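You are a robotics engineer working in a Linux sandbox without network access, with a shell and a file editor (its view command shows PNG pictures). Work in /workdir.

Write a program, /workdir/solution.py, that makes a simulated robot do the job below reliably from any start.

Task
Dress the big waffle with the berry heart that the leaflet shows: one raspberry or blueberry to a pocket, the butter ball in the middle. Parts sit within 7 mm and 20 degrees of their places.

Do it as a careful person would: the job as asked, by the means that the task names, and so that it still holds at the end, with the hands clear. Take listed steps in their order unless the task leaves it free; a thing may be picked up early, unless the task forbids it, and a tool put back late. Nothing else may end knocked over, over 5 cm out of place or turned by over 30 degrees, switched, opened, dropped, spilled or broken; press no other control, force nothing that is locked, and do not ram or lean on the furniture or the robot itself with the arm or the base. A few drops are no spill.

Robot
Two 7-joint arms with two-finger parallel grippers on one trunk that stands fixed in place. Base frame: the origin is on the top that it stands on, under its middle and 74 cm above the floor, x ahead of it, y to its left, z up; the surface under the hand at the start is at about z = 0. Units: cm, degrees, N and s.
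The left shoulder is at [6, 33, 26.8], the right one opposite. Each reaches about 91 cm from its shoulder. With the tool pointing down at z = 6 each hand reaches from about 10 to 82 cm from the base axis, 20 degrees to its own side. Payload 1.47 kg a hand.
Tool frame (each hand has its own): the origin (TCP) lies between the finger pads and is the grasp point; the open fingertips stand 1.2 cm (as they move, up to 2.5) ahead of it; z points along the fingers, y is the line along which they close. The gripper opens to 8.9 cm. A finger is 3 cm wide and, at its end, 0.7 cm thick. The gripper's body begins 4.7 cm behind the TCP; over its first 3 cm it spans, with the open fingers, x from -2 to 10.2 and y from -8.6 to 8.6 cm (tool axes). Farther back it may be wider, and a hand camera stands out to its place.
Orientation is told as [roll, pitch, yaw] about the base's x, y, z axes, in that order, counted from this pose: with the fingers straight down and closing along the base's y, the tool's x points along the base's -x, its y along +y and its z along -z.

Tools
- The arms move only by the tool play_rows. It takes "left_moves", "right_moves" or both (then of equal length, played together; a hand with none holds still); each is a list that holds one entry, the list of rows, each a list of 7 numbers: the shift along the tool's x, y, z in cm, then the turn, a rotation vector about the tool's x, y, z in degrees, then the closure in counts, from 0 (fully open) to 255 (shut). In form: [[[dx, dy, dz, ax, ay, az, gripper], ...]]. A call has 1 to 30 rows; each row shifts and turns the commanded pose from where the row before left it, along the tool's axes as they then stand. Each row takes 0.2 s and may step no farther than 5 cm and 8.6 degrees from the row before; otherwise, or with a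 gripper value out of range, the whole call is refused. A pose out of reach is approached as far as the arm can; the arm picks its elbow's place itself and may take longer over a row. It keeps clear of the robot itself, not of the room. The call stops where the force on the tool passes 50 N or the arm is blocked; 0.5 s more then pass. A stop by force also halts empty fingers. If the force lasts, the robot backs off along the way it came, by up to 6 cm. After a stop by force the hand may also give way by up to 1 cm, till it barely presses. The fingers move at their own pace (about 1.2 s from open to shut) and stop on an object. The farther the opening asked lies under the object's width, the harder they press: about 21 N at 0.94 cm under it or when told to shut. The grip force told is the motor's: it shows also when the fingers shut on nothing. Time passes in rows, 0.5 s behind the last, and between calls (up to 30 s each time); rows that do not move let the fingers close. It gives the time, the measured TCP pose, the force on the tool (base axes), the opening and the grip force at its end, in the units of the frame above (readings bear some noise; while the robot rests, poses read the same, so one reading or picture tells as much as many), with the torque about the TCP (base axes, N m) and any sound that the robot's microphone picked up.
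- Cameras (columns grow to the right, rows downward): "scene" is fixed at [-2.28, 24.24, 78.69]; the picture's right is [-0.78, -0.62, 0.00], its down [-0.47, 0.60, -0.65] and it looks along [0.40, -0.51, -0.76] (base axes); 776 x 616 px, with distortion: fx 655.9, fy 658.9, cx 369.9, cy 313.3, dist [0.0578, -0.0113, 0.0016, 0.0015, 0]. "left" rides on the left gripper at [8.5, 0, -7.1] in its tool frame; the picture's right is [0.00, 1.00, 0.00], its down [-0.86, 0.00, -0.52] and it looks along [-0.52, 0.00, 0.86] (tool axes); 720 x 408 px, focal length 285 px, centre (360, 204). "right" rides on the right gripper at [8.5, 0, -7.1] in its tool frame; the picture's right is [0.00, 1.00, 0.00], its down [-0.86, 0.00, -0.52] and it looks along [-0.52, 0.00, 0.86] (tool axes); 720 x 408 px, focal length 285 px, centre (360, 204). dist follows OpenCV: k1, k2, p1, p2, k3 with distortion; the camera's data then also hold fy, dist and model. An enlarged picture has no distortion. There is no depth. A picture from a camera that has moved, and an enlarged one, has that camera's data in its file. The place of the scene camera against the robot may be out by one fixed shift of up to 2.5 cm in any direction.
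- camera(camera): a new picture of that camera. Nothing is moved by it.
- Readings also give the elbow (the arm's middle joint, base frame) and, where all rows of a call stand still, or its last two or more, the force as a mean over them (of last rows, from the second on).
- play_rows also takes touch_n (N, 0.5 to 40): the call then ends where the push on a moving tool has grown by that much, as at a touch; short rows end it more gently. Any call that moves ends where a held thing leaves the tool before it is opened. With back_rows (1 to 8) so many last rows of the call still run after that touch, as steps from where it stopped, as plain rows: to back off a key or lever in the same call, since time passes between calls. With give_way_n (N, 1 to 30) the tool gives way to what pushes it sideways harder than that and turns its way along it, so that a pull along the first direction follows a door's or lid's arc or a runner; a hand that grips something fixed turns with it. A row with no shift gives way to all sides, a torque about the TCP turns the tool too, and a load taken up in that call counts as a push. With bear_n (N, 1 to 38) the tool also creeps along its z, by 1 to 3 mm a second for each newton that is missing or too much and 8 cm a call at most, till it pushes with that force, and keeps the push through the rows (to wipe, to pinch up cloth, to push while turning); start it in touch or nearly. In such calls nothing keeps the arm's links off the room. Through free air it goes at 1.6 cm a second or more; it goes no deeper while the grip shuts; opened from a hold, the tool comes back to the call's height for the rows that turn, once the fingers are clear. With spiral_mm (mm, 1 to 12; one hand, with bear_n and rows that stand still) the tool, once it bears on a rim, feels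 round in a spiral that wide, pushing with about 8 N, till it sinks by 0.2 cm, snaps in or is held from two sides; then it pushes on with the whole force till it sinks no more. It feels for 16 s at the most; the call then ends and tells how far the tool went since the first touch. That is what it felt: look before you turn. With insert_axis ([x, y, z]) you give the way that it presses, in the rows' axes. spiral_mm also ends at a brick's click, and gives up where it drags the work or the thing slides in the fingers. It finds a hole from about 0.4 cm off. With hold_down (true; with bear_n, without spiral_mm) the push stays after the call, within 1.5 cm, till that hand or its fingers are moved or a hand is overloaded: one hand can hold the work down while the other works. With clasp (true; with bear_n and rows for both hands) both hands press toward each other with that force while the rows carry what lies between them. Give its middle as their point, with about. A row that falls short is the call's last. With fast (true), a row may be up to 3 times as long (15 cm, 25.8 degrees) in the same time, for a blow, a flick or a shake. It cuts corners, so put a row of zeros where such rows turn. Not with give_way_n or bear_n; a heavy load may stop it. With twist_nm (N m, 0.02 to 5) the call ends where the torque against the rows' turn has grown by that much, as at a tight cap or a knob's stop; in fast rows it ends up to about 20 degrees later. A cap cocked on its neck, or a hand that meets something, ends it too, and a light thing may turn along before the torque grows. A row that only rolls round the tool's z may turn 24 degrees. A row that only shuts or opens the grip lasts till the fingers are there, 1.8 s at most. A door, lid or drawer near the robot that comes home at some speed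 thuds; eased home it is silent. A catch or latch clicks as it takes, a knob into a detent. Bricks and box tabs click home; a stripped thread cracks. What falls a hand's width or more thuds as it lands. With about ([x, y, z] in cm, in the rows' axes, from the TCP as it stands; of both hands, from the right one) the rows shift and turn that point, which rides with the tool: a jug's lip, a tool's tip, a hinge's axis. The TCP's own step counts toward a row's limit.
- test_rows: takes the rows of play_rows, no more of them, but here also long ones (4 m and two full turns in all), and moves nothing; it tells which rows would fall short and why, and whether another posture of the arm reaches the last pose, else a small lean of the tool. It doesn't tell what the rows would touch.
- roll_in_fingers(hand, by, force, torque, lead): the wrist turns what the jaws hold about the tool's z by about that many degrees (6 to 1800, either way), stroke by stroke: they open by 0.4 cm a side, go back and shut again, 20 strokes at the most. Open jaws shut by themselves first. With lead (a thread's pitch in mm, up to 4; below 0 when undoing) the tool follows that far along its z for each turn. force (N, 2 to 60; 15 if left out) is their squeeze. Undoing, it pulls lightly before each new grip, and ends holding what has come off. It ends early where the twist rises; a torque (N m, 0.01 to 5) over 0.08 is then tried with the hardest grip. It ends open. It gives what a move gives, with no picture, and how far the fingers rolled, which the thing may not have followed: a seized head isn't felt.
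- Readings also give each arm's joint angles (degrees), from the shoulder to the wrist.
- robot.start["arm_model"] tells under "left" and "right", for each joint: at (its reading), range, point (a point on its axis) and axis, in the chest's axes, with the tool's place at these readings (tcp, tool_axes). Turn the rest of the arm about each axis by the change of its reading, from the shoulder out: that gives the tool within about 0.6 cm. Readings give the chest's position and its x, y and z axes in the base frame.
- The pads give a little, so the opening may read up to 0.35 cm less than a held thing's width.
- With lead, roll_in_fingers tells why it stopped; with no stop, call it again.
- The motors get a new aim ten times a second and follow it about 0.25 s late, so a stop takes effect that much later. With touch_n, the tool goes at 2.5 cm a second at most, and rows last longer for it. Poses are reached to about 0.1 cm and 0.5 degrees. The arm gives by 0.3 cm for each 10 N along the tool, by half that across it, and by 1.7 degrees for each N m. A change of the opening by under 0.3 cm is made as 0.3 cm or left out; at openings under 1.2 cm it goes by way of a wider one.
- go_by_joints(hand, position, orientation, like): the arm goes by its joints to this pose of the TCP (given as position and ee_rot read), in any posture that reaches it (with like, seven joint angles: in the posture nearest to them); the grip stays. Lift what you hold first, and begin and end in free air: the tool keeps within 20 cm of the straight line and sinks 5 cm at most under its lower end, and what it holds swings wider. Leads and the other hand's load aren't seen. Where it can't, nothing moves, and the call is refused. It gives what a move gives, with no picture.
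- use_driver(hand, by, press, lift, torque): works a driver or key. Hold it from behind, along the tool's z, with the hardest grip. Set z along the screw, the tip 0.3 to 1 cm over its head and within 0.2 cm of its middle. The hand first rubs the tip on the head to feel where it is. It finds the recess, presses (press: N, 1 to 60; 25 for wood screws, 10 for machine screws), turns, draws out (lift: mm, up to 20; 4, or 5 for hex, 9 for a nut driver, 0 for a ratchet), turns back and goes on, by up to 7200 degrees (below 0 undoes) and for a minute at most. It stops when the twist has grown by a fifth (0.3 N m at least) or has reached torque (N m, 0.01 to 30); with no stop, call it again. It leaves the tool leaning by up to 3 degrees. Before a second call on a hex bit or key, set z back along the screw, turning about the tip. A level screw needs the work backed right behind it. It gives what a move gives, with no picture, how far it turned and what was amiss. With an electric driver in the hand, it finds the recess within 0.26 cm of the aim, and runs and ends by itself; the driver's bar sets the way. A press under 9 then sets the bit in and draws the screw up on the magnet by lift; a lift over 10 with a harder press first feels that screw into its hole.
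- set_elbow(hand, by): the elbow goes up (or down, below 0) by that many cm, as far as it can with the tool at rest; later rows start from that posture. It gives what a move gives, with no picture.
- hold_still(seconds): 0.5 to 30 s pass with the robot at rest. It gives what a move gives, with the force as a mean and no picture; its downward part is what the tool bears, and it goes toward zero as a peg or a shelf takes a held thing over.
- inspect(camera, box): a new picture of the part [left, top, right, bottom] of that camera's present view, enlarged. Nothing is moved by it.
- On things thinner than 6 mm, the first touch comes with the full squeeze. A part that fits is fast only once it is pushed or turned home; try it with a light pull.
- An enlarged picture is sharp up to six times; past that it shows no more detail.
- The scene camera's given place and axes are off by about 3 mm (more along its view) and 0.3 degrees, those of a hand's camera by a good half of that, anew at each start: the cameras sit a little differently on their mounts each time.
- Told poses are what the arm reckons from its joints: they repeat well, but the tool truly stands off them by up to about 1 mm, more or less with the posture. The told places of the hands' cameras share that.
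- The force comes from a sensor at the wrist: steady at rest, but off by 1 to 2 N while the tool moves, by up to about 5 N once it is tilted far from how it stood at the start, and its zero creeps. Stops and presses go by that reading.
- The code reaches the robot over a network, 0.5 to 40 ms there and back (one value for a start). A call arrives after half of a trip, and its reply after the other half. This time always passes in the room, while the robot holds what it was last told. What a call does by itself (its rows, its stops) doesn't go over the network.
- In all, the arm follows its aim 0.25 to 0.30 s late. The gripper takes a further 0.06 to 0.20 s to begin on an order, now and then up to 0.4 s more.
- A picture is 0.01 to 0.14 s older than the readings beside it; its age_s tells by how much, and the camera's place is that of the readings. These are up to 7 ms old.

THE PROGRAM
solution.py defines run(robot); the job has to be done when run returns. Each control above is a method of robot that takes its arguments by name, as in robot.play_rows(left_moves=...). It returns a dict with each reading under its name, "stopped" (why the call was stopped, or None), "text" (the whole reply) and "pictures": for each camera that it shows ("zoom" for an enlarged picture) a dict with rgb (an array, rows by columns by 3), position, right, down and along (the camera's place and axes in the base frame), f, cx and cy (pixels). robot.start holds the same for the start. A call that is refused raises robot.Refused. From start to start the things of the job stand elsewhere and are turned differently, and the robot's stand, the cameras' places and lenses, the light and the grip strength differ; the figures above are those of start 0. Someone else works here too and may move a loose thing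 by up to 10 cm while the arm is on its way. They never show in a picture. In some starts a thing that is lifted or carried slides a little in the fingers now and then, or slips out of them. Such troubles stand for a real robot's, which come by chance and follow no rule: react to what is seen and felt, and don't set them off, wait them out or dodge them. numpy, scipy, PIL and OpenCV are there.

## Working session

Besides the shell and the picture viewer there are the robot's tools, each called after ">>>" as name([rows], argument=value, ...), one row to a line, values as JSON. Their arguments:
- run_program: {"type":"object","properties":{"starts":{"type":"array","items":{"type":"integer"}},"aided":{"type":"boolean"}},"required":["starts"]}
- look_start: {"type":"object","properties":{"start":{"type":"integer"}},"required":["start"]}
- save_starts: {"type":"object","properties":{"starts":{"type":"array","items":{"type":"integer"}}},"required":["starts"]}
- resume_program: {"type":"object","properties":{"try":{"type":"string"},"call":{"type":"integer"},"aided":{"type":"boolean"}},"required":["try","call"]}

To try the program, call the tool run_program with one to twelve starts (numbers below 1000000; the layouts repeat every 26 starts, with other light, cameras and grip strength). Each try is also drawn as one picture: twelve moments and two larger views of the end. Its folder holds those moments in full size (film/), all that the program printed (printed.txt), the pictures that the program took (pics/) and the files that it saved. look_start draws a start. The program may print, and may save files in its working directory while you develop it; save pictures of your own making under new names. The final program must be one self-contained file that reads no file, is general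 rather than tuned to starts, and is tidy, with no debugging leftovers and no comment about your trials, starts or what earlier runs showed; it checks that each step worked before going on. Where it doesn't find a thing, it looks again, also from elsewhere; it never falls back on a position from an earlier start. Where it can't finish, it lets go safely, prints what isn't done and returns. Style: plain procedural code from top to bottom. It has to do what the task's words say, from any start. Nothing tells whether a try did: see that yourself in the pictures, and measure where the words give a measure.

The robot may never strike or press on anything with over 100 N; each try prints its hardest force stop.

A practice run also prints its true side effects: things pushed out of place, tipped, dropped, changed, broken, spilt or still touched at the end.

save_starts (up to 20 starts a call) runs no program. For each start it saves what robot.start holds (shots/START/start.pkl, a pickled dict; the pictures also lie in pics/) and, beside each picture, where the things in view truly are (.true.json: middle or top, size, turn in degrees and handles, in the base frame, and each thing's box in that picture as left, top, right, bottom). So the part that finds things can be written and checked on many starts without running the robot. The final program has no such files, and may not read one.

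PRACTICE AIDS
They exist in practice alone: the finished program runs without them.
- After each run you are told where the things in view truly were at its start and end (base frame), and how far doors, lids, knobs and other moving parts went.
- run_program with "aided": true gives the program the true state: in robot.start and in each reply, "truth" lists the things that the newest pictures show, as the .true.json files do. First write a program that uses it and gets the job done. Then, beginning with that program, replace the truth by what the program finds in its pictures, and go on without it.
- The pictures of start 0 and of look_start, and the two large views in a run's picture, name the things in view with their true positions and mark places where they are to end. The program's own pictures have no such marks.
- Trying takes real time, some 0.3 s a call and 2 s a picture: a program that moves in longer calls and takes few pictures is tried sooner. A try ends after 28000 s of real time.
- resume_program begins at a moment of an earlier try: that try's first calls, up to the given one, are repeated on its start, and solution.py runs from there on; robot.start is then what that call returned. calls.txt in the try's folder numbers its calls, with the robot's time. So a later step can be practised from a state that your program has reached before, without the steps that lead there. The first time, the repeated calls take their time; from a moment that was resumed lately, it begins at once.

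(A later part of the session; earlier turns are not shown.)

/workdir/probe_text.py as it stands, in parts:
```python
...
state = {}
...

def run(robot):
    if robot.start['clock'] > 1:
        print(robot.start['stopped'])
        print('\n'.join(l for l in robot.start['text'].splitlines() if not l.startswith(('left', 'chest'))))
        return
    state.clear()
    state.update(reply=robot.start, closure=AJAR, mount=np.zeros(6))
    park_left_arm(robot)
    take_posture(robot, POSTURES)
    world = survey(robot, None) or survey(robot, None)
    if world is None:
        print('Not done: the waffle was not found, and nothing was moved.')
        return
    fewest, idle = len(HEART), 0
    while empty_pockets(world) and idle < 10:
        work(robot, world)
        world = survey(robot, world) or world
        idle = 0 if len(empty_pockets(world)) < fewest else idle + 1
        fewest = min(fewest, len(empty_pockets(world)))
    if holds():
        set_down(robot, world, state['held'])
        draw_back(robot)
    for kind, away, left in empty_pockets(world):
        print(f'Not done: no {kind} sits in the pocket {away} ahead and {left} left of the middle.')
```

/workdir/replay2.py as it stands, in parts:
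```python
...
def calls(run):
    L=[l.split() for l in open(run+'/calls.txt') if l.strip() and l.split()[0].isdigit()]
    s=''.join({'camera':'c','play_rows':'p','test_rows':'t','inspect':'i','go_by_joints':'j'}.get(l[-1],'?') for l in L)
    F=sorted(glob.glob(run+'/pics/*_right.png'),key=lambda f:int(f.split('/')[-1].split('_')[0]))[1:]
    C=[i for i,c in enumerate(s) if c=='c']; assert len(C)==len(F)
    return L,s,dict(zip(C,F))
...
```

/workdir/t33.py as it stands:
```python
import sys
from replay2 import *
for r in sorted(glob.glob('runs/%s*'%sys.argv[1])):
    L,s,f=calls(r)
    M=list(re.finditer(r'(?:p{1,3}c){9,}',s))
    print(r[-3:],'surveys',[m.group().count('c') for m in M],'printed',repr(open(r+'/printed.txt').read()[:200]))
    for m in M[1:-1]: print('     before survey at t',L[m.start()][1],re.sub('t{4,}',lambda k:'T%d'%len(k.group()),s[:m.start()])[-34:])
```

>>> run_program(starts=[375,376,377,378,379,380,381,382,383,384,385,386])

```text
start 375: the program ran to its end; ended at 635 s after 506 calls; force stops 0; side effects: none; picture: runs/086_start375/film.png
truly, at the start (base frame, cm): raspberry middle [25.5, -6.1, 1.4], turned -11.0 degrees; raspberry middle [39.1, -6.4, 1.4], turned -116.0 degrees; raspberry middle [40.3, -2.7, 1.4], turned -2.0 degrees; blueberry middle [26.6, -1.5, 1.2], turned 93.0 degrees; raspberry middle [13.2, -3.1, 1.0], turned 128.0 degrees; blueberry middle [44.9, -2.7, 1.2], turned -54.0 degrees; raspberry middle [14.7, -24.1, 1.0], turned 4.0 degrees; raspberry middle [9.2, -20.4, 1.0], turned -98.0 degrees; blueberry middle [36.6, -21.2, 0.8], turned 80.0 degrees; butter ball middle [40.4, -12.7, 1.3], turned -100.0 degrees; blueberry middle [14.9, -30.8, 0.8], turned 30.0 degrees; raspberry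 middle [19.8, -3.0, 1.4], turned 39.0 degrees; raspberry middle [0.4, -16.2, 1.0], turned -41.0 degrees; blueberry middle [29.4, -17.9, 0.8], turned -1.0 degrees; raspberry middle [46.5, -25.7, 1.0], turned 26.0 degrees; raspberry middle [40.7, -18.9, 1.0], turned -89.0 degrees
truly, at the end (base frame, cm): raspberry middle [33.5, -41.3, 3.4], turned 110.0 degrees; raspberry middle [28.2, -38.7, 3.4], turned -86.0 degrees; raspberry middle [25.4, -36.0, 3.4], turned -178.0 degrees; blueberry middle [33.5, -38.7, 3.2], turned 178.0 degrees; raspberry middle [36.3, -38.7, 3.4], turned 100.0 degrees; blueberry middle [28.1, -35.9, 3.2], turned 127.0 degrees; raspberry middle [36.3, -33.3, 3.4], turned 41.0 degrees; raspberry middle [30.9, -30.6, 3.4], turned -72.0 degrees; blueberry middle [30.8, -38.7, 3.2], turned -164.0 degrees; butter ball middle [30.8, -35.9, 3.3], turned -97.0 degrees; blueberry middle [33.6, -33.3, 3.2], turned 52.0 degrees; raspberry middle [33.6, -30.5, 3.4], turned 144.0 degrees; raspberry middle [33.6, -36.0, 3.4], turned -38.0 degrees; blueberry middle [30.9, -33.3, 3.2], turned -56.0 degrees; raspberry middle [28.2, -33.3, 3.4], turned 38.0 degrees; raspberry middle [30.9, -41.3, 3.4], turned -60.0 degrees

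start 376: the program ran to its end; ended at 686 s after 516 calls; force stops 0; side effects: none; picture: runs/086_start376/film.png
truly, at the start (base frame, cm): raspberry middle [48.0, -10.8, 1.4], turned -128.0 degrees; raspberry middle [22.6, -20.5, 1.0], turned 141.0 degrees; blueberry middle [45.4, -17.7, 1.2], turned -60.0 degrees; raspberry middle [10.1, -18.3, 1.0], turned -64.0 degrees; blueberry middle [50.6, -18.4, 1.2], turned 36.0 degrees; raspberry middle [40.7, -12.1, 1.4], turned -93.0 degrees; raspberry middle [11.3, -5.4, 1.0], turned -50.0 degrees; blueberry middle [44.2, -6.5, 1.2], turned 179.0 degrees; butter ball middle [49.6, -24.1, 0.9], turned -109.0 degrees; blueberry middle [36.7, -15.7, 1.2], turned 120.0 degrees; raspberry middle [31.7, -22.1, 1.0], turned 146.0 degrees; raspberry middle [14.8, -19.2, 1.0], turned 99.0 degrees; blueberry middle [21.3, -35.3, 0.8], turned -171.0 degrees; raspberry middle [42.4, -26.8, 1.0], turned 5.0 degrees; raspberry middle [30.7, -26.5, 1.0], turned 71.0 degrees; plunger middle [51.5, -59.8, 8.9], turned 0.0 degrees
truly, at the end (base frame, cm): raspberry middle [35.9, -46.4, 3.4], turned 17.0 degrees; raspberry middle [30.4, -41.0, 3.4], turned 81.0 degrees; raspberry middle [41.2, -43.7, 3.4], turned -99.0 degrees; blueberry middle [35.8, -43.7, 3.2], turned 124.0 degrees; raspberry middle [38.6, -40.9, 3.4], turned -94.0 degrees; blueberry middle [38.5, -43.7, 3.2], turned -91.0 degrees; raspberry middle [33.2, -43.7, 3.4], turned -62.0 degrees; raspberry middle [35.8, -35.6, 3.4], turned -67.0 degrees; blueberry middle [38.5, -38.3, 3.2], turned -90.0 degrees; butter ball middle [35.9, -41.0, 3.3], turned -88.0 degrees; blueberry middle [35.8, -38.3, 3.2], turned 56.0 degrees;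 raspberry middle [38.4, -46.3, 3.4], turned 148.0 degrees; raspberry middle [41.1, -38.2, 3.4], turned -51.0 degrees; blueberry middle [33.1, -41.0, 3.2], turned 65.0 degrees; raspberry middle [33.2, -38.3, 3.4], turned 36.0 degrees; raspberry middle [38.5, -35.6, 3.4], turned -168.0 degrees

start 377: the program ran to its end; ended at 666 s after 540 calls; force stops 0; side effects: none; picture: runs/086_start377/film.png
truly, at the start (base frame, cm): raspberry middle [43.9, -18.7, 1.0], turned 67.0 degrees; raspberry middle [11.9, -22.3, 1.0], turned 141.0 degrees; raspberry middle [32.5, -21.6, 1.0], turned -85.0 degrees; blueberry middle [18.8, -8.6, 1.2], turned -67.0 degrees; raspberry middle [39.3, -8.9, 1.4], turned -119.0 degrees; blueberry middle [37.7, -3.9, 1.2], turned -2.0 degrees; raspberry middle [6.9, -20.3, 1.0], turned 99.0 degrees; raspberry middle [38.7, -21.8, 1.0], turned 5.0 degrees; blueberry middle [25.3, -1.2, 1.2], turned 108.0 degrees; butter ball middle [46.0, -2.8, 1.3], turned -160.0 degrees; blueberry middle [46.0, -7.8, 1.2], turned 10.0 degrees; raspberry middle [23.2, -9.0, 1.4], turned -168.0 degrees; raspberry middle [12.4, 6.2, 1.0], turned 15.0 degrees; blueberry middle [36.2, -18.4, 0.8], turned -169.0 degrees; raspberry middle [41.7, -4.6, 1.4], turned 89.0 degrees; raspberry middle [13.2, 0.8, 1.0], turned -55.0 degrees
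truly, at the end (base frame, cm): raspberry middle [28.1, -33.3, 3.4], turned 98.0 degrees; raspberry middle [33.6, -36.0, 3.4], turned 163.0 degrees; raspberry middle [36.3, -33.3, 3.4], turned 3.0 degrees; blueberry middle [30.8, -33.3, 3.2], turned 20.0 degrees; raspberry middle [28.3, -38.8, 3.4], turned -89.0 degrees; blueberry middle [33.6, -38.7, 3.2], turned 30.0 degrees; raspberry middle [33.6, -30.6, 3.4], turned 43.0 degrees; raspberry middle [30.8, -30.7, 3.4], turned 37.0 degrees; blueberry middle [33.6, -33.4, 3.2], turned -162.0 degrees; butter ball middle [30.9, -36.0, 3.3], turned -159.0 degrees; blueberry middle [28.1, -36.0, 3.2], turned -171.0 degrees; raspberry middle [36.2, -38.7, 3.4], turned 40.0 degrees; raspberry middle [30.9, -41.4, 3.4], turned 44.0 degrees; blueberry middle [30.8, -38.8, 3.2], turned 128.0 degrees; raspberry middle [25.5, -36.0, 3.4], turned 108.0 degrees; raspberry middle [33.5, -41.4, 3.4], turned 64.0 degrees

start 378: the program ran to its end; ended at 666 s after 518 calls; force stops 0; side effects: none; picture: runs/086_start378/film.png
truly, at the start (base frame, cm): raspberry middle [28.8, -15.9, 1.4], turned 96.0 degrees; raspberry middle [34.1, -7.0, 1.4], turned -79.0 degrees; raspberry middle [17.6, -23.8, 1.0], turned 137.0 degrees; blueberry middle [48.8, -23.1, 0.8], turned 68.0 degrees; raspberry middle [11.5, -3.4, 1.0], turned -105.0 degrees; blueberry middle [47.3, -10.8, 1.2], turned -115.0 degrees; raspberry middle [20.2, -13.7, 1.0], turned 127.0 degrees; raspberry middle [50.5, -17.0, 1.4], turned 92.0 degrees; blueberry middle [6.5, -18.4, 0.8], turned 115.0 degrees; butter ball middle [32.4, -15.8, 1.3], turned 95.0 degrees; blueberry middle [30.6, -23.3, 0.8], turned -71.0 degrees;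 raspberry middle [37.6, -26.6, 1.0], turned 11.0 degrees; raspberry middle [49.6, -7.1, 1.4], turned 17.0 degrees; blueberry middle [26.1, -26.8, 0.8], turned 16.0 degrees; raspberry middle [15.3, -31.4, 1.0], turned -10.0 degrees; raspberry middle [51.9, -11.2, 1.4], turned -114.0 degrees
truly, at the end (base frame, cm): raspberry middle [41.2, -43.7, 3.4], turned 127.0 degrees; raspberry middle [35.9, -46.3, 3.4], turned 180.0 degrees; raspberry middle [41.2, -38.2, 3.4], turned 168.0 degrees; blueberry middle [38.6, -43.8, 3.2], turned 101.0 degrees; raspberry middle [38.5, -46.4, 3.4], turned 135.0 degrees; blueberry middle [33.1, -41.0, 3.2], turned 96.0 degrees; raspberry middle [38.5, -41.1, 3.4], turned -53.0 degrees; raspberry middle [33.2, -38.3, 3.4], turned 138.0 degrees; blueberry middle [38.6, -38.4, 3.2], turned 143.0 degrees; butter ball middle [35.8, -41.0, 3.3], turned 119.0 degrees; blueberry middle [35.9, -43.8, 3.2], turned -127.0 degrees; raspberry middle [35.8, -35.6, 3.4], turned 103.0 degrees; raspberry middle [33.2, -43.7, 3.4], turned -71.0 degrees; blueberry middle [35.9, -38.4, 3.2], turned -45.0 degrees; raspberry middle [38.5, -35.5, 3.4], turned 121.0 degrees; raspberry middle [30.5, -41.0, 3.4], turned -111.0 degrees

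start 379: the program ran to its end; ended at 532 s after 436 calls; force stops 0; side effects: none; picture: runs/086_start379/film.png
truly, at the start (base frame, cm): raspberry middle [30.8, -13.4, 1.4], turned 141.0 degrees; raspberry middle [34.0, -20.6, 1.0], turned 162.0 degrees; raspberry middle [20.1, -30.9, 1.0], turned -99.0 degrees; blueberry middle [47.5, -7.3, 1.2], turned -125.0 degrees; raspberry middle [52.1, -16.6, 1.4], turned -19.0 degrees; blueberry middle [27.0, -12.4, 1.2], turned -35.0 degrees; raspberry middle [17.3, -35.6, 1.0], turned -12.0 degrees; raspberry middle [34.4, -7.5, 1.4], turned -165.0 degrees; blueberry middle [49.7, -22.7, 0.8], turned 4.0 degrees; butter ball middle [12.7, -15.0, 0.9], turned -147.0 degrees; blueberry middle [50.8, -12.0, 1.2], turned -8.0 degrees; raspberry middle [40.9, -25.4, 1.0], turned -137.0 degrees; raspberry middle [36.3, -25.5, 1.0], turned -142.0 degrees; blueberry middle [46.6, -26.7, 0.8], turned 91.0 degrees; raspberry middle [19.3, -1.2, 1.0], turned 134.0 degrees; raspberry middle [37.5, -11.5, 1.4], turned 64.0 degrees
truly, at the end (base frame, cm): raspberry middle [38.5, -35.5, 3.4], turned -98.0 degrees; raspberry middle [41.3, -38.3, 3.4], turned -108.0 degrees; raspberry middle [38.5, -46.5, 3.4], turned 130.0 degrees; blueberry middle [38.5, -43.7, 3.2], turned -48.0 degrees; raspberry middle [30.5, -41.0, 3.4], turned -18.0 degrees; blueberry middle [35.8, -38.3, 3.2], turned 89.0 degrees; raspberry middle [38.6, -41.0, 3.4], turned 32.0 degrees; raspberry middle [33.3, -43.6, 3.4], turned -90.0 degrees; blueberry middle [38.6, -38.2, 3.2], turned 21.0 degrees; butter ball middle [35.8, -40.9, 3.3], turned -115.0 degrees; blueberry middle [33.2, -41.0, 3.2], turned -6.0 degrees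; raspberry middle [35.9, -46.4, 3.4], turned -109.0 degrees; raspberry middle [41.3, -43.7, 3.4], turned -109.0 degrees; blueberry middle [35.9, -43.7, 3.2], turned -150.0 degrees; raspberry middle [35.8, -35.6, 3.4], turned 135.0 degrees; raspberry middle [33.1, -38.3, 3.4], turned 95.0 degrees

start 380: the program ran to its end; ended at 572 s after 480 calls; force stops 0; side effects: none; picture: runs/086_start380/film.png
truly, at the start (base frame, cm): raspberry middle [11.2, 1.2, 1.0], turned 84.0 degrees; raspberry middle [50.3, 8.5, 1.4], turned 112.0 degrees; raspberry middle [50.2, -11.1, 1.0], turned 173.0 degrees; blueberry middle [51.1, 2.2, 1.2], turned -127.0 degrees; raspberry middle [30.4, -4.3, 1.0], turned -115.0 degrees; blueberry middle [46.6, 6.1, 1.2], turned 146.0 degrees; raspberry middle [44.5, 2.4, 1.4], turned -176.0 degrees; raspberry middle [17.4, 10.7, 1.0], turned -64.0 degrees; blueberry middle [25.0, 11.8, 1.2], turned -106.0 degrees; butter ball middle [52.0, -3.1, 0.9], turned 85.0 degrees; blueberry middle [46.8, -5.1, 0.8], turned 57.0 degrees; raspberry middle [37.0, -3.7, 1.0], turned -132.0 degrees; raspberry middle [14.2, -10.8, 1.0], turned 107.0 degrees; blueberry middle [26.1, 7.6, 1.2], turned 106.0 degrees; raspberry middle [41.9, -2.9, 1.0], turned 65.0 degrees; raspberry middle [42.5, 8.8, 1.4], turned 8.0 degrees
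truly, at the end (base frame, cm): raspberry middle [41.3, -18.3, 3.4], turned 25.0 degrees; raspberry middle [30.5, -21.1, 3.4], turned 144.0 degrees; raspberry middle [35.9, -26.3, 3.4], turned -156.0 degrees; blueberry middle [33.2, -20.9, 3.2], turned -107.0 degrees; raspberry middle [41.1, -23.7, 3.4], turned 97.0 degrees; blueberry middle [38.6, -23.7, 3.2], turned 178.0 degrees; raspberry middle [33.2, -18.4, 3.4], turned 5.0 degrees; raspberry middle [38.5, -26.3, 3.4], turned 54.0 degrees; blueberry middle [35.9, -23.7, 3.2], turned -19.0 degrees; butter ball middle [35.8, -21.0, 3.3], turned 73.0 degrees; blueberry middle [38.6, -18.2, 3.2], turned 86.0 degrees; raspberry middle [38.5, -15.6, 3.4], turned -14.0 degrees; raspberry middle [38.6, -20.9, 3.4], turned 139.0 degrees; blueberry middle [35.9, -18.3, 3.2], turned 49.0 degrees; raspberry middle [35.8, -15.5, 3.4], turned 95.0 degrees; raspberry middle [33.2, -23.7, 3.4], turned 37.0 degrees

start 381: the program ran to its end; ended at 634 s after 496 calls; force stops 0; side effects: none; picture: runs/086_start381/film.png
truly, at the start (base frame, cm): raspberry middle [43.4, 13.4, 1.4], turned -112.0 degrees; raspberry middle [48.3, 14.1, 1.4], turned -77.0 degrees; blueberry middle [45.1, 9.0, 1.2], turned -87.0 degrees; raspberry middle [13.8, 8.4, 1.0], turned 161.0 degrees; blueberry middle [46.3, -5.7, 0.8], turned 123.0 degrees; raspberry middle [51.3, 8.8, 1.4], turned 117.0 degrees; raspberry middle [46.3, 3.3, 1.4], turned -39.0 degrees; blueberry middle [31.5, 6.4, 1.2], turned -163.0 degrees; butter ball middle [50.8, -4.3, 0.9], turned -5.0 degrees; blueberry middle [40.5, -3.5, 0.8], turned 58.0 degrees; raspberry middle [14.3, 2.4, 1.0], turned -119.0 degrees; raspberry middle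 [24.6, 4.3, 1.4], turned 93.0 degrees; blueberry middle [11.6, -10.5, 0.8], turned -9.0 degrees; raspberry middle [19.1, -10.2, 1.0], turned -37.0 degrees; raspberry middle [31.7, -6.3, 1.0], turned 147.0 degrees; big waffle middle [35.8, -21.0, 1.9], turned -90.0 degrees
truly, at the end (base frame, cm): raspberry middle [33.2, -18.4, 3.4], turned -89.0 degrees; raspberry middle [30.5, -21.0, 3.4], turned -35.0 degrees; raspberry middle [36.0, -15.6, 3.4], turned 87.0 degrees; blueberry middle [33.2, -21.1, 3.2], turned -63.0 degrees; raspberry middle [38.5, -26.3, 3.4], turned -80.0 degrees; blueberry middle [38.7, -23.7, 3.2], turned 152.0 degrees; raspberry middle [33.1, -23.7, 3.4], turned 57.0 degrees; raspberry middle [35.8, -26.4, 3.4], turned -36.0 degrees; blueberry middle [38.6, -18.3, 3.2], turned -135.0 degrees; butter ball middle [35.8, -20.9, 3.3], turned 9.0 degrees; blueberry middle [35.9, -23.7, 3.2], turned -3.0 degrees; raspberry middle [41.3, -18.3, 3.4], turned -90.0 degrees; raspberry middle [38.6, -15.5, 3.4], turned -176.0 degrees; blueberry middle [35.8, -18.3, 3.2], turned -87.0 degrees; raspberry middle [38.6, -21.0, 3.4], turned -7.0 degrees; raspberry middle [41.3, -23.7, 3.4], turned -169.0 degrees

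start 382: the program ran to its end; ended at 610 s after 711 calls; force stops 0; side effects: none; picture: runs/086_start382/film.png
truly, at the start (base frame, cm): raspberry middle [50.5, -9.2, 1.0], turned 90.0 degrees; raspberry middle [49.7, 4.6, 1.4], turned -84.0 degrees; blueberry middle [38.0, 10.7, 1.2], turned 109.0 degrees; blueberry middle [39.4, -3.9, 0.8], turned -91.0 degrees; raspberry middle [8.7, 8.7, 1.0], turned -152.0 degrees; raspberry middle [23.1, -3.7, 1.0], turned -70.0 degrees; blueberry middle [28.5, 7.6, 1.2], turned 11.0 degrees; butter ball middle [46.2, 12.5, 1.3], turned 148.0 degrees; blueberry middle [9.9, 18.7, 0.8], turned 34.0 degrees; raspberry middle [29.5, -5.7, 1.0], turned 19.0 degrees; raspberry middle [43.4, -4.9, 1.0], turned 116.0 degrees; blueberry middle [30.5, 11.4, 1.2], turned 68.0 degrees; raspberry middle [49.9, -0.7, 1.0], turned -5.0 degrees; big waffle middle [35.8, -21.0, 1.9], turned -90.0 degrees; breakfast plate middle [35.8, -21.0, 0.8], turned -90.0 degrees; berry heart leaflet middle [64.5, -8.0, 13.3], turned -90.0 degrees
truly, at the end (base frame, cm): raspberry middle [33.2, -18.3, 3.4], turned 108.0 degrees; raspberry middle [30.6, -21.1, 3.4], turned -52.0 degrees; raspberry middle [41.3, -18.3, 3.4], turned -165.0 degrees; blueberry middle [33.2, -21.0, 3.2], turned 144.0 degrees; raspberry middle [38.6, -21.0, 3.4], turned 169.0 degrees; blueberry middle [35.8, -18.4, 3.2], turned -152.0 degrees; raspberry middle [38.5, -26.3, 3.4], turned -31.0 degrees; raspberry middle [41.3, -23.7, 3.4], turned -37.0 degrees; blueberry middle [35.9, -23.7, 3.2], turned 126.0 degrees; butter ball middle [35.9, -21.0, 3.3], turned 178.0 degrees; blueberry middle [38.5, -23.7, 3.2], turned 74.0 degrees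; raspberry middle [38.6, -15.6, 3.4], turned 137.0 degrees; raspberry middle [35.9, -26.4, 3.4], turned 143.0 degrees; blueberry middle [38.6, -18.3, 3.2], turned 99.0 degrees; raspberry middle [35.8, -15.6, 3.4], turned 2.0 degrees; raspberry middle [33.2, -23.7, 3.4], turned -95.0 degrees

start 383: the program ran to its end; ended at 623 s after 517 calls; force stops 0; side effects: none; picture: runs/086_start383/film.png
truly, at the start (base frame, cm): raspberry middle [45.1, -10.0, 1.4], turned -146.0 degrees; raspberry middle [11.6, -23.9, 1.0], turned 67.0 degrees; raspberry middle [44.9, -21.4, 1.0], turned 152.0 degrees; blueberry middle [31.2, -16.2, 1.2], turned -58.0 degrees; raspberry middle [15.6, -14.5, 1.0], turned -12.0 degrees; blueberry middle [25.5, -20.4, 0.8], turned -149.0 degrees; raspberry middle [49.0, -16.5, 1.4], turned -22.0 degrees; raspberry middle [49.5, -10.3, 1.4], turned 6.0 degrees; blueberry middle [47.2, -26.7, 0.8], turned 66.0 degrees; butter ball middle [40.5, -20.7, 0.9], turned -168.0 degrees; blueberry middle [40.8, -15.4, 1.2], turned 48.0 degrees; raspberry middle [7.5, -21.2, 1.0], turned -83.0 degrees; raspberry middle [22.6, -24.9, 1.0], turned 25.0 degrees; blueberry middle [50.3, -33.3, 0.8], turned 82.0 degrees; raspberry middle [21.1, -17.5, 1.0], turned 178.0 degrees; raspberry middle [35.9, -23.4, 1.0], turned 20.0 degrees
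truly, at the end (base frame, cm): raspberry middle [33.1, -38.3, 3.4], turned -115.0 degrees; raspberry middle [38.5, -35.7, 3.4], turned 34.0 degrees; raspberry middle [35.8, -46.4, 3.4], turned 153.0 degrees; blueberry middle [35.9, -43.8, 3.2], turned -131.0 degrees; raspberry middle [41.1, -38.3, 3.4], turned -162.0 degrees; blueberry middle [35.9, -38.4, 3.2], turned 31.0 degrees; raspberry middle [33.2, -43.7, 3.4], turned -112.0 degrees; raspberry middle [30.4, -41.0, 3.4], turned -144.0 degrees; blueberry middle [38.6, -43.7, 3.2], turned 97.0 degrees; butter ball middle [35.8, -41.1, 3.3], turned -166.0 degrees; blueberry middle [38.6, -38.3, 3.2], turned 75.0 degrees; raspberry middle [38.6, -46.5, 3.4], turned -130.0 degrees; raspberry middle [38.6, -41.1, 3.4], turned 55.0 degrees; blueberry middle [33.2, -41.0, 3.2], turned -71.0 degrees; raspberry middle [41.1, -43.6, 3.4], turned 0.0 degrees; raspberry middle [35.7, -35.5, 3.4], turned 50.0 degrees

start 384: the program ran to its end; ended at 554 s after 438 calls; force stops 0; side effects: none; picture: runs/086_start384/film.png
truly, at the start (base frame, cm): raspberry middle [41.5, -9.2, 1.4], turned -71.0 degrees; raspberry middle [34.7, -24.6, 1.0], turned 164.0 degrees; raspberry middle [51.3, -22.1, 1.0], turned -43.0 degrees; blueberry middle [21.9, -20.8, 0.8], turned 25.0 degrees; raspberry middle [27.6, -9.2, 1.4], turned 97.0 degrees; blueberry middle [36.7, -8.5, 1.2], turned -8.0 degrees; raspberry middle [30.6, -26.4, 1.0], turned -178.0 degrees; raspberry middle [51.6, -26.6, 1.0], turned 3.0 degrees; blueberry middle [48.6, -10.4, 1.2], turned -15.0 degrees; butter ball middle [49.6, -6.6, 1.3], turned -24.0 degrees; blueberry middle [14.0, -13.8, 0.8], turned 25.0 degrees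; raspberry middle [18.4, -14.1, 1.0], turned 177.0 degrees; raspberry middle [34.9, -16.3, 1.4], turned -12.0 degrees; blueberry middle [38.6, -22.1, 0.8], turned 11.0 degrees; raspberry middle [26.1, -13.0, 1.4], turned -172.0 degrees; raspberry middle [44.4, -14.7, 1.4], turned 152.0 degrees
truly, at the end (base frame, cm): raspberry middle [33.2, -38.3, 3.4], turned -39.0 degrees; raspberry middle [38.5, -35.6, 3.4], turned 103.0 degrees; raspberry middle [30.4, -41.0, 3.4], turned -41.0 degrees; blueberry middle [35.8, -38.4, 3.2], turned -91.0 degrees; raspberry middle [38.4, -46.4, 3.4], turned 37.0 degrees; blueberry middle [38.5, -43.7, 3.2], turned 86.0 degrees; raspberry middle [41.3, -38.4, 3.4], turned -145.0 degrees; raspberry middle [33.2, -43.7, 3.4], turned 19.0 degrees; blueberry middle [33.2, -41.1, 3.2], turned 14.0 degrees; butter ball middle [35.9, -41.0, 3.3], turned -21.0 degrees; blueberry middle [35.8, -43.6, 3.2], turned 145.0 degrees; raspberry middle [38.6, -41.0, 3.4], turned -151.0 degrees; raspberry middle [35.9, -35.6, 3.4], turned -11.0 degrees; blueberry middle [38.5, -38.3, 3.2], turned 104.0 degrees; raspberry middle [41.2, -43.7, 3.4], turned 36.0 degrees; raspberry middle [35.9, -46.4, 3.4], turned -179.0 degrees

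start 385: the program ran to its end; ended at 747 s after 588 calls; force stops 0; side effects: heart blueberry broken; picture: runs/086_start385/film.png
truly, at the start (base frame, cm): raspberry middle [34.0, -11.5, 1.4], turned -32.0 degrees; raspberry middle [7.2, -21.3, 1.0], turned -70.0 degrees; raspberry middle [51.4, -17.1, 1.4], turned 125.0 degrees; blueberry middle [51.2, -35.6, 0.8], turned 43.0 degrees; raspberry middle [36.5, -25.2, 1.0], turned 20.0 degrees; blueberry middle [46.8, -6.6, 1.2], turned 13.0 degrees; raspberry middle [21.0, -13.1, 1.0], turned -155.0 degrees; raspberry middle [15.5, -12.3, 1.0], turned -71.0 degrees; blueberry middle [15.2, -5.7, 0.8], turned 1.0 degrees; butter ball middle [41.4, -16.3, 1.3], turned -96.0 degrees; blueberry middle [45.7, -14.2, 1.2], turned -46.0 degrees; raspberry middle [51.5, -25.4, 1.0], turned -120.0 degrees; raspberry middle [12.5, -20.5, 1.0], turned 106.0 degrees; blueberry middle [27.2, -24.2, 0.8], turned -105.0 degrees; raspberry middle [18.0, -36.7, 1.0], turned 60.0 degrees; raspberry middle [19.8, -28.5, 1.0], turned -99.0 degrees
truly, at the end (base frame, cm): raspberry middle [33.2, -38.3, 3.4], turned 1.0 degrees; raspberry middle [38.5, -35.5, 3.4], turned 88.0 degrees; raspberry middle [30.5, -40.9, 3.4], turned 154.0 degrees; blueberry middle [38.4, -38.3, 3.2], turned 108.0 degrees; raspberry middle [35.8, -35.6, 3.4], turned 50.0 degrees; blueberry middle [38.5, -43.7, 3.2], turned 109.0 degrees; raspberry middle [41.3, -38.2, 3.4], turned 26.0 degrees; raspberry middle [38.6, -40.9, 3.4], turned -38.0 degrees; blueberry middle [35.9, -43.7, 3.2], turned -90.0 degrees; butter ball middle [35.9, -41.0, 3.3], turned -97.0 degrees; blueberry middle [33.1, -41.0, 3.2], turned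 38.0 degrees; raspberry middle [33.2, -43.6, 3.4], turned -109.0 degrees; raspberry middle [41.3, -43.6, 3.4], turned 141.0 degrees; blueberry middle [35.9, -38.3, 3.2], turned -161.0 degrees; raspberry middle [38.5, -46.4, 3.4], turned 5.0 degrees; raspberry middle [36.0, -46.4, 3.4], turned -125.0 degrees

start 386: the program ran to its end; ended at 603 s after 473 calls; force stops 0; side effects: none; picture: runs/086_start386/film.png
truly, at the start (base frame, cm): raspberry middle [21.2, -34.4, 1.0], turned 108.0 degrees; raspberry middle [37.2, -6.1, 1.4], turned 53.0 degrees; raspberry middle [18.6, -26.6, 1.0], turned -137.0 degrees; blueberry middle [51.1, -8.6, 1.2], turned -178.0 degrees; raspberry middle [41.6, -11.8, 1.4], turned 56.0 degrees; blueberry middle [29.9, -23.4, 0.8], turned -57.0 degrees; raspberry middle [10.4, -20.7, 1.0], turned 25.0 degrees; raspberry middle [30.3, -7.2, 1.4], turned -125.0 degrees; blueberry middle [48.5, -18.1, 1.2], turned -171.0 degrees; butter ball middle [50.3, -30.3, 0.9], turned -24.0 degrees; blueberry middle [50.4, -34.7, 0.8], turned 178.0 degrees; raspberry middle [37.1, -22.7, 1.0], turned 106.0 degrees; raspberry middle [36.3, -15.9, 1.4], turned -172.0 degrees; blueberry middle [41.1, -26.1, 0.8], turned 30.0 degrees; raspberry middle [18.6, -21.7, 1.0], turned -72.0 degrees; raspberry middle [25.6, -18.3, 1.4], turned -162.0 degrees
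truly, at the end (base frame, cm): raspberry middle [30.4, -40.9, 3.4], turned -21.0 degrees; raspberry middle [33.2, -38.3, 3.4], turned -36.0 degrees; raspberry middle [38.6, -35.6, 3.4], turned 158.0 degrees; blueberry middle [33.2, -41.0, 3.2], turned 179.0 degrees; raspberry middle [33.2, -43.7, 3.4], turned 85.0 degrees; blueberry middle [35.9, -38.2, 3.2], turned 60.0 degrees; raspberry middle [41.2, -43.7, 3.4], turned -109.0 degrees; raspberry middle [35.9, -46.4, 3.4], turned 143.0 degrees; blueberry middle [38.5, -43.6, 3.2], turned 101.0 degrees; butter ball middle [35.8, -41.1, 3.3], turned -7.0 degrees; blueberry middle [38.6, -38.3, 3.2], turned -168.0 degrees; raspberry middle [38.6, -46.4, 3.4], turned 31.0 degrees; raspberry middle [35.9, -35.6, 3.4], turned 125.0 degrees; blueberry middle [35.9, -43.7, 3.2], turned 152.0 degrees; raspberry middle [38.5, -40.9, 3.4], turned -41.0 degrees; raspberry middle [41.3, -38.2, 3.4], turned 108.0 degrees
```

```bash
cd /workdir; python3 t33.py 086; python3 - <<'EOF'
import re
L=[l.split() for l in open('/workdir/runs/086_start385/calls.txt') if l.strip() and l.split()[0].isdigit()]
line=''
for k,l in enumerate(L[:260]):
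    c={'camera':'c','play_rows':'p','test_rows':'t','inspect':'i','go_by_joints':'j'}[l[-1]]
    dt=float(l[1])-float(L[k-1][1]) if k else 0
    if c=='c': print(line); line=f'[{l[0]} t={l[1]}] c '
    elif c=='p': line+=f'{l[0]}:{dt:.1f} '
    else: line+=c+' '
EOF
```

```text
375 surveys [9, 9, 9] printed ''
     before survey at t 102.1 ppppcttpctpppppppppppppppttpcppppj
376 surveys [9, 9, 9, 9] printed ''
     before survey at t 79.5 cpcpcttppctppppppppppppppptpcppppj
     before survey at t 145.7 cpcttpctpppppptpcipppppcttpppppjjj
377 surveys [9, 9, 9, 9] printed ''
     before survey at t 163.8 pppppcttpctpppppptpcipppppcppppjjj
     before survey at t 586.1 ppppcttpctppppppppppppppptpcppppjj
378 surveys [9, 9, 9] printed ''
     before survey at t 79.5 pcpcpcttpctppppppppppppppptpcppppj
379 surveys [9, 9] printed ''
380 surveys [9, 9] printed ''
381 surveys [9, 9, 9] printed ''
     before survey at t 209.3 pppppcttpctppppppppppppppptpcppppj
382 surveys [9, 9, 9] printed ''
     before survey at t 81.1 pcpcpcttpctppppppppppppppptpcppppj
383 surveys [9, 9, 9] printed ''
     before survey at t 269.2 ppppjT11pctppppppppppppppptpcppppj
384 surveys [9, 9, 9] printed ''
     before survey at t 186.1 ppppcttpctppppppppppppppptpcppppjj
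385 surveys [9, 9, 9] printed ''
     before survey at t 199.1 pppppppppptpctpppppppppppppppppppj
386 surveys [9, 9, 9] printed ''
     before survey at t 274.3 ppppcttpctpppppptppppppcT10pppppjj
1:0.0 j j j j j j j 9:1.6 10:1.9 
[11 t=18.4] c 12:2.0 
[13 t=20.4] c 14:1.8 
[15 t=22.2] c 16:2.8 
[17 t=25.0] c 18:3.8 
[19 t=28.8] c 20:1.6 
[21 t=30.4] c 22:1.5 
[23 t=32.0] c 24:2.1 
[25 t=34.1] c 26:2.4 
[27 t=36.5] c t t 30:6.2 
[31 t=48.8] c t 33:2.6 34:3.0 35:1.1 36:1.0 37:0.7 38:2.0 t 40:2.6 
[41 t=61.8] c i 43:1.8 44:2.9 45:1.0 46:1.6 47:0.9 
[48 t=70.0] c t t 51:2.5 
[52 t=73.0] c t 54:2.7 55:3.0 56:1.2 57:0.9 58:0.8 59:1.9 t 61:2.7 
[62 t=86.4] c i 64:1.9 65:2.9 66:1.0 67:1.6 68:0.9 
[69 t=94.8] c t t 72:3.8 
[73 t=99.0] c t 75:2.8 76:2.9 77:1.2 78:0.9 79:0.8 80:1.8 t 82:3.8 
[83 t=113.2] c i 85:1.9 86:3.0 87:0.9 88:1.6 89:1.0 
[90 t=121.6] c t t 93:2.9 
[94 t=125.0] c t 96:2.6 97:2.7 98:1.2 99:1.5 100:0.7 101:1.2 102:1.2 103:1.6 104:0.8 105:1.2 106:1.1 107:1.0 108:1.3 109:1.2 110:1.7 t 112:1.8 
[113 t=147.9] c t 115:2.8 116:2.8 117:1.1 118:1.0 119:0.8 120:1.1 121:1.2 122:1.5 123:0.8 124:1.2 125:1.1 126:1.6 127:0.8 128:1.1 129:1.8 t 131:2.2 
[132 t=170.8] c t 134:2.8 135:2.7 136:1.2 137:1.0 138:0.7 139:1.2 140:1.2 141:1.6 142:0.7 143:1.2 144:1.2 145:1.8 146:0.7 147:1.2 148:1.8 149:0.9 150:1.0 151:1.5 152:1.4 j 154:0.8 155:1.8 
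[156 t=200.9] c 157:1.9 
[158 t=202.9] c 159:1.7 
[160 t=204.7] c 161:2.9 
[162 t=207.6] c 163:3.8 
[164 t=211.4] c 165:1.6 
[166 t=213.0] c 167:1.6 
[168 t=214.6] c 169:2.2 
[170 t=216.8] c 171:2.4 
[172 t=219.2] c t t 175:6.6 
[176 t=229.1] c t 178:2.7 179:2.8 180:1.0 181:0.9 182:0.8 183:1.9 t 185:6.4 
[186 t=245.7] c i t 189:3.4 190:2.8 191:2.9 192:1.0 193:1.6 194:1.1 
[195 t=258.6] c t t 198:6.6 199:1.5 
[200 t=267.1] c t 202:2.7 203:2.8 204:1.2 205:0.9 206:0.8 207:2.0 t 209:6.5 210:1.2 
[211 t=285.3] c i 213:2.0 214:2.7 215:1.0 216:1.6 217:0.9 
[218 t=293.5] c t t 221:3.6 
[222 t=297.5] c t 224:2.7 225:2.8 226:1.1 227:1.0 228:0.8 229:1.9 t 231:3.6 
[232 t=311.5] c i 234:1.9 235:2.9 236:1.0 237:1.6 238:0.9 
[239 t=319.9] c t t 242:6.6 243:2.6 
[244 t=329.6] c t 246:2.8 247:2.7 248:1.0 249:1.0 250:0.7 251:2.0 t 253:3.8 
```

View /workdir/runs/086_start385/film.png

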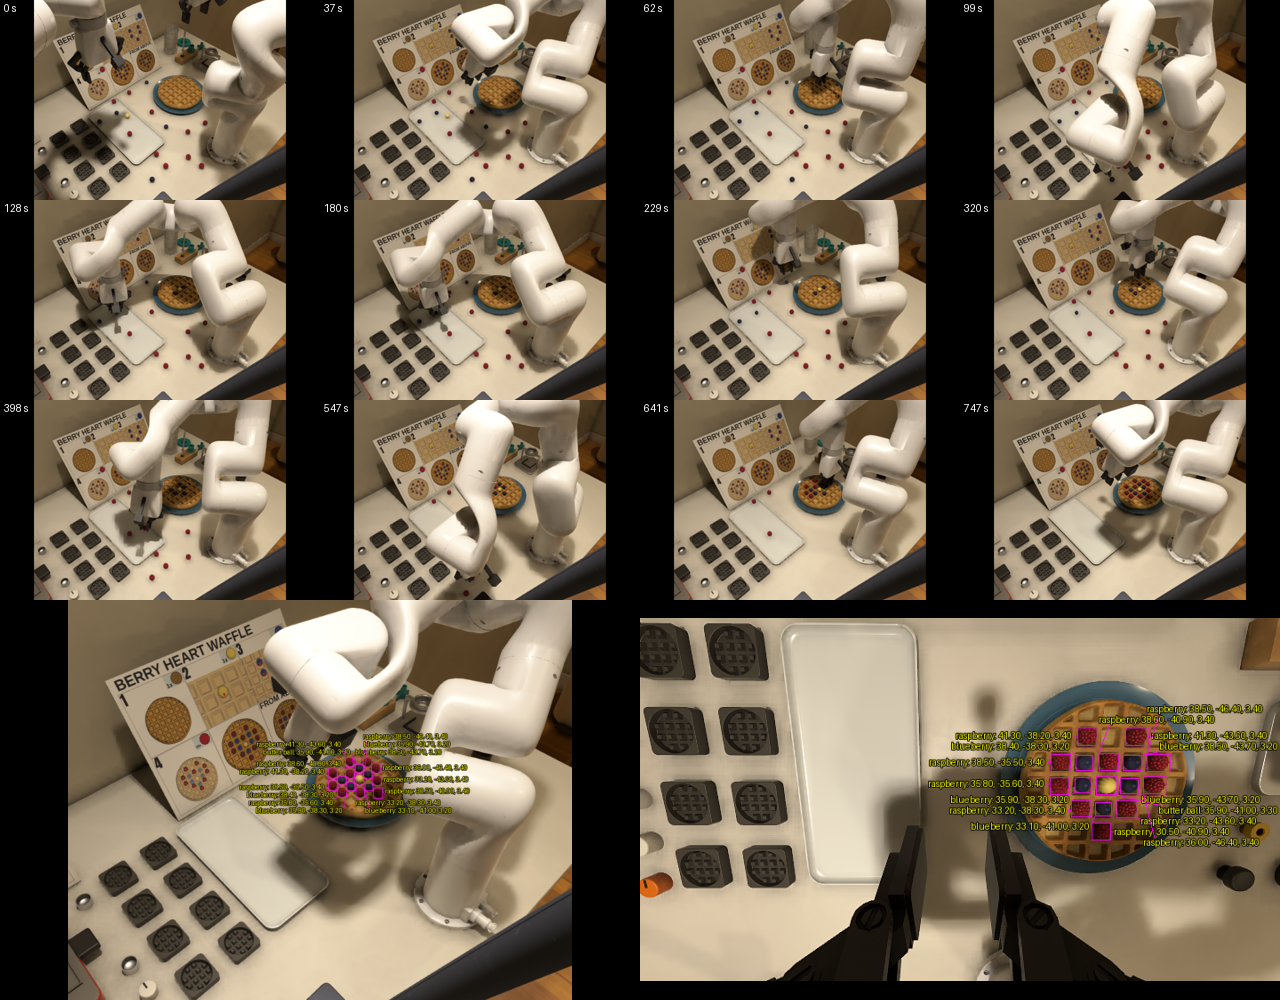

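```bash
cd /workdir && python3 - <<'EOF'
s=open('bak2/final_v3.py').read()
s=s.replace("def run(robot):\n    state.clear()\n","def run(robot):\n    if robot.start['clock'] > 1:\n        print([robot.start[k] for k in ('clock', 'right_opening', 'right_grip_force', 'right_position', 'right_ee_rot', 'right_force', 'stopped')])\n        return\n    state.clear()\n")
open('probe_text.py','w').write(s)
EOF
cp probe_text.py solution.py; cat grip4.py | head -120; cat cond.py
```

```text
def run(robot):
    state.update(reply=robot.start, closure=AJAR, mount=np.zeros(6))
    out = open('log.txt', 'w')
    park_left_arm(robot); take_posture(robot, POSTURES)
    world = survey(robot, None)
    n = {k: int(abs(world['waffle'][0] * 1000)) % 7 for k in KINDS}
    rng = np.random.default_rng(1)
    def play(rows):
        t = state['reply']['clock']; r = call(robot, 'play_rows', right_moves=[rows]); state['closure'] = rows[-1][6]
        return '%.2f %.1f %.1f' % (r['right_opening'], r['right_grip_force'], r['clock'] - t)
    S = lambda c: [0] * 6 + [int(c)]
    def M(*cs): return [[0, 0, -0.1 * (-1) ** i, 0, 0, 0, int(c)] for i, c in enumerate(cs)]
    for part in world['parts']:
        k = part['kind']
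        for choice in [c for c in grasp_choices(world, part) if c[1] == 0][:4]:
            route = route_to_grasp(robot, world, part, choice)
            if route: break
        else: continue
        yaw, lean, off, opened = choice
        if move(robot, route): draw_back(robot); continue
        place = pinpoint(make_view(snap(robot)), k, part['at'])
        if place is None: continue
        pose = holding_pose(place, yaw, 0, off)
        if creep(robot, pose) > 0.3:
            move(robot, [hover_for(pose)]); continue
        n[k] += 1; empty = 0
        for i in range(REPEAT):
            n[k] += 1; ci = n[k] % len(COND); cond = COND[ci]; c = KINDS[k][2]
            if i and i % 2 == 0: move(robot, [(pose[0] + axes(yaw, 0) @ [rng.uniform(-.15, .15), (-1) ** i * rng.uniform(0, .1), 0], yaw + (i % 4) * 7 - 7 * (i % 3), 0)], step=1)
            s = set_jaws(robot, c + cond[0])['right_opening']
            rows = M(*[c + d for d in cond[1]])
            if len(rows) % 2: rows[1][2] *= 2
            got = play(rows)
            last = play([S(closure_for(state['reply']['right_opening']))])
            print(k[:4], ci, i, '%.2f' % s, rows[0][6], got, last, file=out, flush=True)
            empty = empty + 1 if state['reply']['right_grip_force'] < .4 else 0
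            set_jaws(robot, opened)
            if empty > 2: break
        move(robot, [hover_for(pose)])
    move(robot, [raised(present_pose())])
REPEAT = 20
COND = [(-16, (9, 4, 5)), (0, (9, 9, 4, 5)), (-16, (9, 9, 4, 4)), (0, (9, 9, 4, 4)), (-8, (9, 4, 5))]
```

>>> resume_program(try="086_start385", call=100)

```text
start 385: the program ran to its end; ended at 134 s after 0 calls; force stops 0; side effects: heart blueberry broken; picture: runs/087_start385/film.png
truly, at the start (base frame, cm): raspberry middle [34.0, -11.5, 1.4], turned -32.0 degrees; raspberry middle [7.2, -21.3, 1.0], turned -70.0 degrees; raspberry middle [51.4, -17.1, 1.4], turned 125.0 degrees; blueberry middle [51.2, -35.6, 0.8], turned 43.0 degrees; raspberry middle [36.5, -25.2, 1.0], turned 20.0 degrees; blueberry middle [46.8, -6.6, 1.2], turned 13.0 degrees; raspberry middle [21.0, -13.1, 1.0], turned -155.0 degrees; raspberry middle [15.5, -12.3, 1.0], turned -71.0 degrees; blueberry middle [15.2, -5.7, 0.8], turned 1.0 degrees; butter ball middle [41.4, -16.3, 1.3], turned -96.0 degrees; blueberry middle [45.7, -14.2, 1.2], turned -46.0 degrees; raspberry middle [51.5, -25.4, 1.0], turned -120.0 degrees; raspberry middle [12.5, -20.5, 1.0], turned 106.0 degrees; blueberry middle [27.2, -24.2, 0.8], turned -105.0 degrees; raspberry middle [18.0, -36.7, 1.0], turned 60.0 degrees; raspberry middle [19.8, -28.5, 1.0], turned -99.0 degrees
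truly, at the end (base frame, cm): raspberry middle [34.0, -11.5, 1.4], turned -32.0 degrees; raspberry middle [7.2, -21.3, 1.0], turned -70.0 degrees; raspberry middle [51.4, -17.1, 1.4], turned 125.0 degrees; blueberry middle [51.2, -35.6, 0.8], turned 43.0 degrees; raspberry middle [36.5, -25.2, 1.0], turned 20.0 degrees; blueberry middle [46.8, -6.6, 1.2], turned 13.0 degrees; raspberry middle [21.0, -13.1, 1.0], turned -155.0 degrees; raspberry middle [15.5, -12.3, 1.0], turned -71.0 degrees; blueberry middle [35.9, -43.7, 3.2], turned -90.0 degrees; butter ball middle [35.9, -41.0, 3.3], turned -97.0 degrees; blueberry middle [45.7, -14.2, 1.2], turned -46.0 degrees; raspberry middle [51.5, -25.4, 1.0], turned -120.0 degrees; raspberry middle [12.5, -20.5, 1.0], turned 106.0 degrees; blueberry middle [35.9, -38.3, 3.2], turned -161.0 degrees; raspberry middle [18.0, -36.7, 1.0], turned 60.0 degrees; raspberry middle [19.8, -28.5, 1.0], turned -99.0 degrees
[133.8, 1.6, 0.1, [45.82, -14.22, 3.34], [-0.2, -0.2, -29.7], [-0.1, 0.0, 0.0], None]
```

>>> resume_program(try="086_start385", call=147)

```text
start 385: the program ran to its end; ended at 190 s after 0 calls; force stops 0; side effects: heart blueberry broken; picture: runs/088_start385/film.png
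truly, at the start (base frame, cm): raspberry middle [34.0, -11.5, 1.4], turned -32.0 degrees; raspberry middle [7.2, -21.3, 1.0], turned -70.0 degrees; raspberry middle [51.4, -17.1, 1.4], turned 125.0 degrees; blueberry middle [51.2, -35.6, 0.8], turned 43.0 degrees; raspberry middle [36.5, -25.2, 1.0], turned 20.0 degrees; blueberry middle [46.8, -6.6, 1.2], turned 13.0 degrees; raspberry middle [21.0, -13.1, 1.0], turned -155.0 degrees; raspberry middle [15.5, -12.3, 1.0], turned -71.0 degrees; blueberry middle [15.2, -5.7, 0.8], turned 1.0 degrees; butter ball middle [41.4, -16.3, 1.3], turned -96.0 degrees; blueberry middle [45.7, -14.2, 1.2], turned -46.0 degrees; raspberry middle [51.5, -25.4, 1.0], turned -120.0 degrees; raspberry middle [12.5, -20.5, 1.0], turned 106.0 degrees; blueberry middle [27.2, -24.2, 0.8], turned -105.0 degrees; raspberry middle [18.0, -36.7, 1.0], turned 60.0 degrees; raspberry middle [19.8, -28.5, 1.0], turned -99.0 degrees
truly, at the end (base frame, cm): raspberry middle [34.0, -11.5, 1.4], turned -32.0 degrees; raspberry middle [7.2, -21.3, 1.0], turned -70.0 degrees; raspberry middle [51.4, -17.1, 1.4], turned 125.0 degrees; blueberry middle [51.2, -35.6, 0.8], turned 43.0 degrees; raspberry middle [36.5, -25.2, 1.0], turned 20.0 degrees; blueberry middle [46.8, -6.6, 1.2], turned 13.0 degrees; raspberry middle [21.0, -13.1, 1.0], turned -155.0 degrees; raspberry middle [15.5, -12.3, 1.0], turned -71.0 degrees; blueberry middle [35.9, -43.7, 3.2], turned -90.0 degrees; butter ball middle [35.9, -41.0, 3.3], turned -97.0 degrees; blueberry middle [45.7, -14.2, 1.2], turned -48.0 degrees; raspberry middle [51.5, -25.4, 1.0], turned -120.0 degrees; raspberry middle [12.5, -20.5, 1.0], turned 106.0 degrees; blueberry middle [35.9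, -38.3, 3.2], turned -161.0 degrees; raspberry middle [18.0, -36.7, 1.0], turned 60.0 degrees; raspberry middle [19.8, -28.5, 1.0], turned -99.0 degrees
[190.0, 2.96, 0.1, [45.79, -14.23, 3.51], [0.1, 0.0, -14.9], [-0.1, 0.2, 0.0], None]
```

```bash
cd /workdir && cp bak2/final_v3.py solution.py; ls -t *.py *.md *.txt 2>/dev/null | tr '\n' ' '; echo; for d in runs/0[0-2]*; do if [ -s $d/printed.txt ] || [ -s $d/log.txt ]; then echo "$d $(wc -l < $d/printed.txt) $(cat $d/log.txt 2>/dev/null | wc -l) $(wc -l < $d/solution.py)"; fi; done | head -70
```

```text
solution.py probe_text.py final.py t47.py p4_job.py p2_vision.py t46.py t45.py t44.py t43.py t42.py t41.py t40.py meas079.py gstat2.py cond.py grip4.py gstat.py grip3.py probe_far.py t33.py t32.py p3_plan.py t31.py replay2.py t30.py p1_motion.py t29.py t28.py replay.py t27.py t26.py dbg.py t25.py t24.py t23.py t22.py t21.py t20.py t19.py t18.py t17.py probe_route.py t16.py t15.py t14.py t13.py probe_base.py grip2.py probe_free.py probe_rod.py grip1.py gripexp.py crops.py t12.py t11.py p2b_axis.py t7.py t10.py t9.py t8.py t6.py t5.py body.py t4.py t3.py t2.py t1.py lib.py dev.py mont.py 
runs/004_start0 29 0 47
runs/005_start0 51 0 68
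runs/006_start0 72 0 59
runs/007_start0 49 0 116
runs/008_start0 92 0 113
runs/009_start0 17 0 110
runs/010_start0 95 0 120
runs/011_start11 89 0 129
runs/012_start11 35 0 135
runs/013_start0 60 0 136
runs/014_start37 2 0 150
runs/014_start43 2 0 150
runs/016_start0 118 0 911
runs/017_start0 4 0 141
runs/018_start115 2 46 989
runs/018_start120 2 85 989
runs/019_start120 34 0 935
runs/020_start0 0 13 958
runs/021_start120 0 0 934
runs/022_start120 0 0 934
runs/023_start0 0 9 959
runs/023_start115 0 8 959
runs/023_start120 0 8 959
runs/023_start2 0 11 959
runs/024_start2 9 0 955
runs/025_start2 0 1 955
runs/026_start2 0 49 955
runs/027_start120 19 0 968
runs/027_start2 19 3 968
runs/027_start3 19 0 968
runs/028_start115 0 6 974
runs/028_start120 0 6 974
runs/028_start2 0 8 974
runs/029_start115 0 5 953
```

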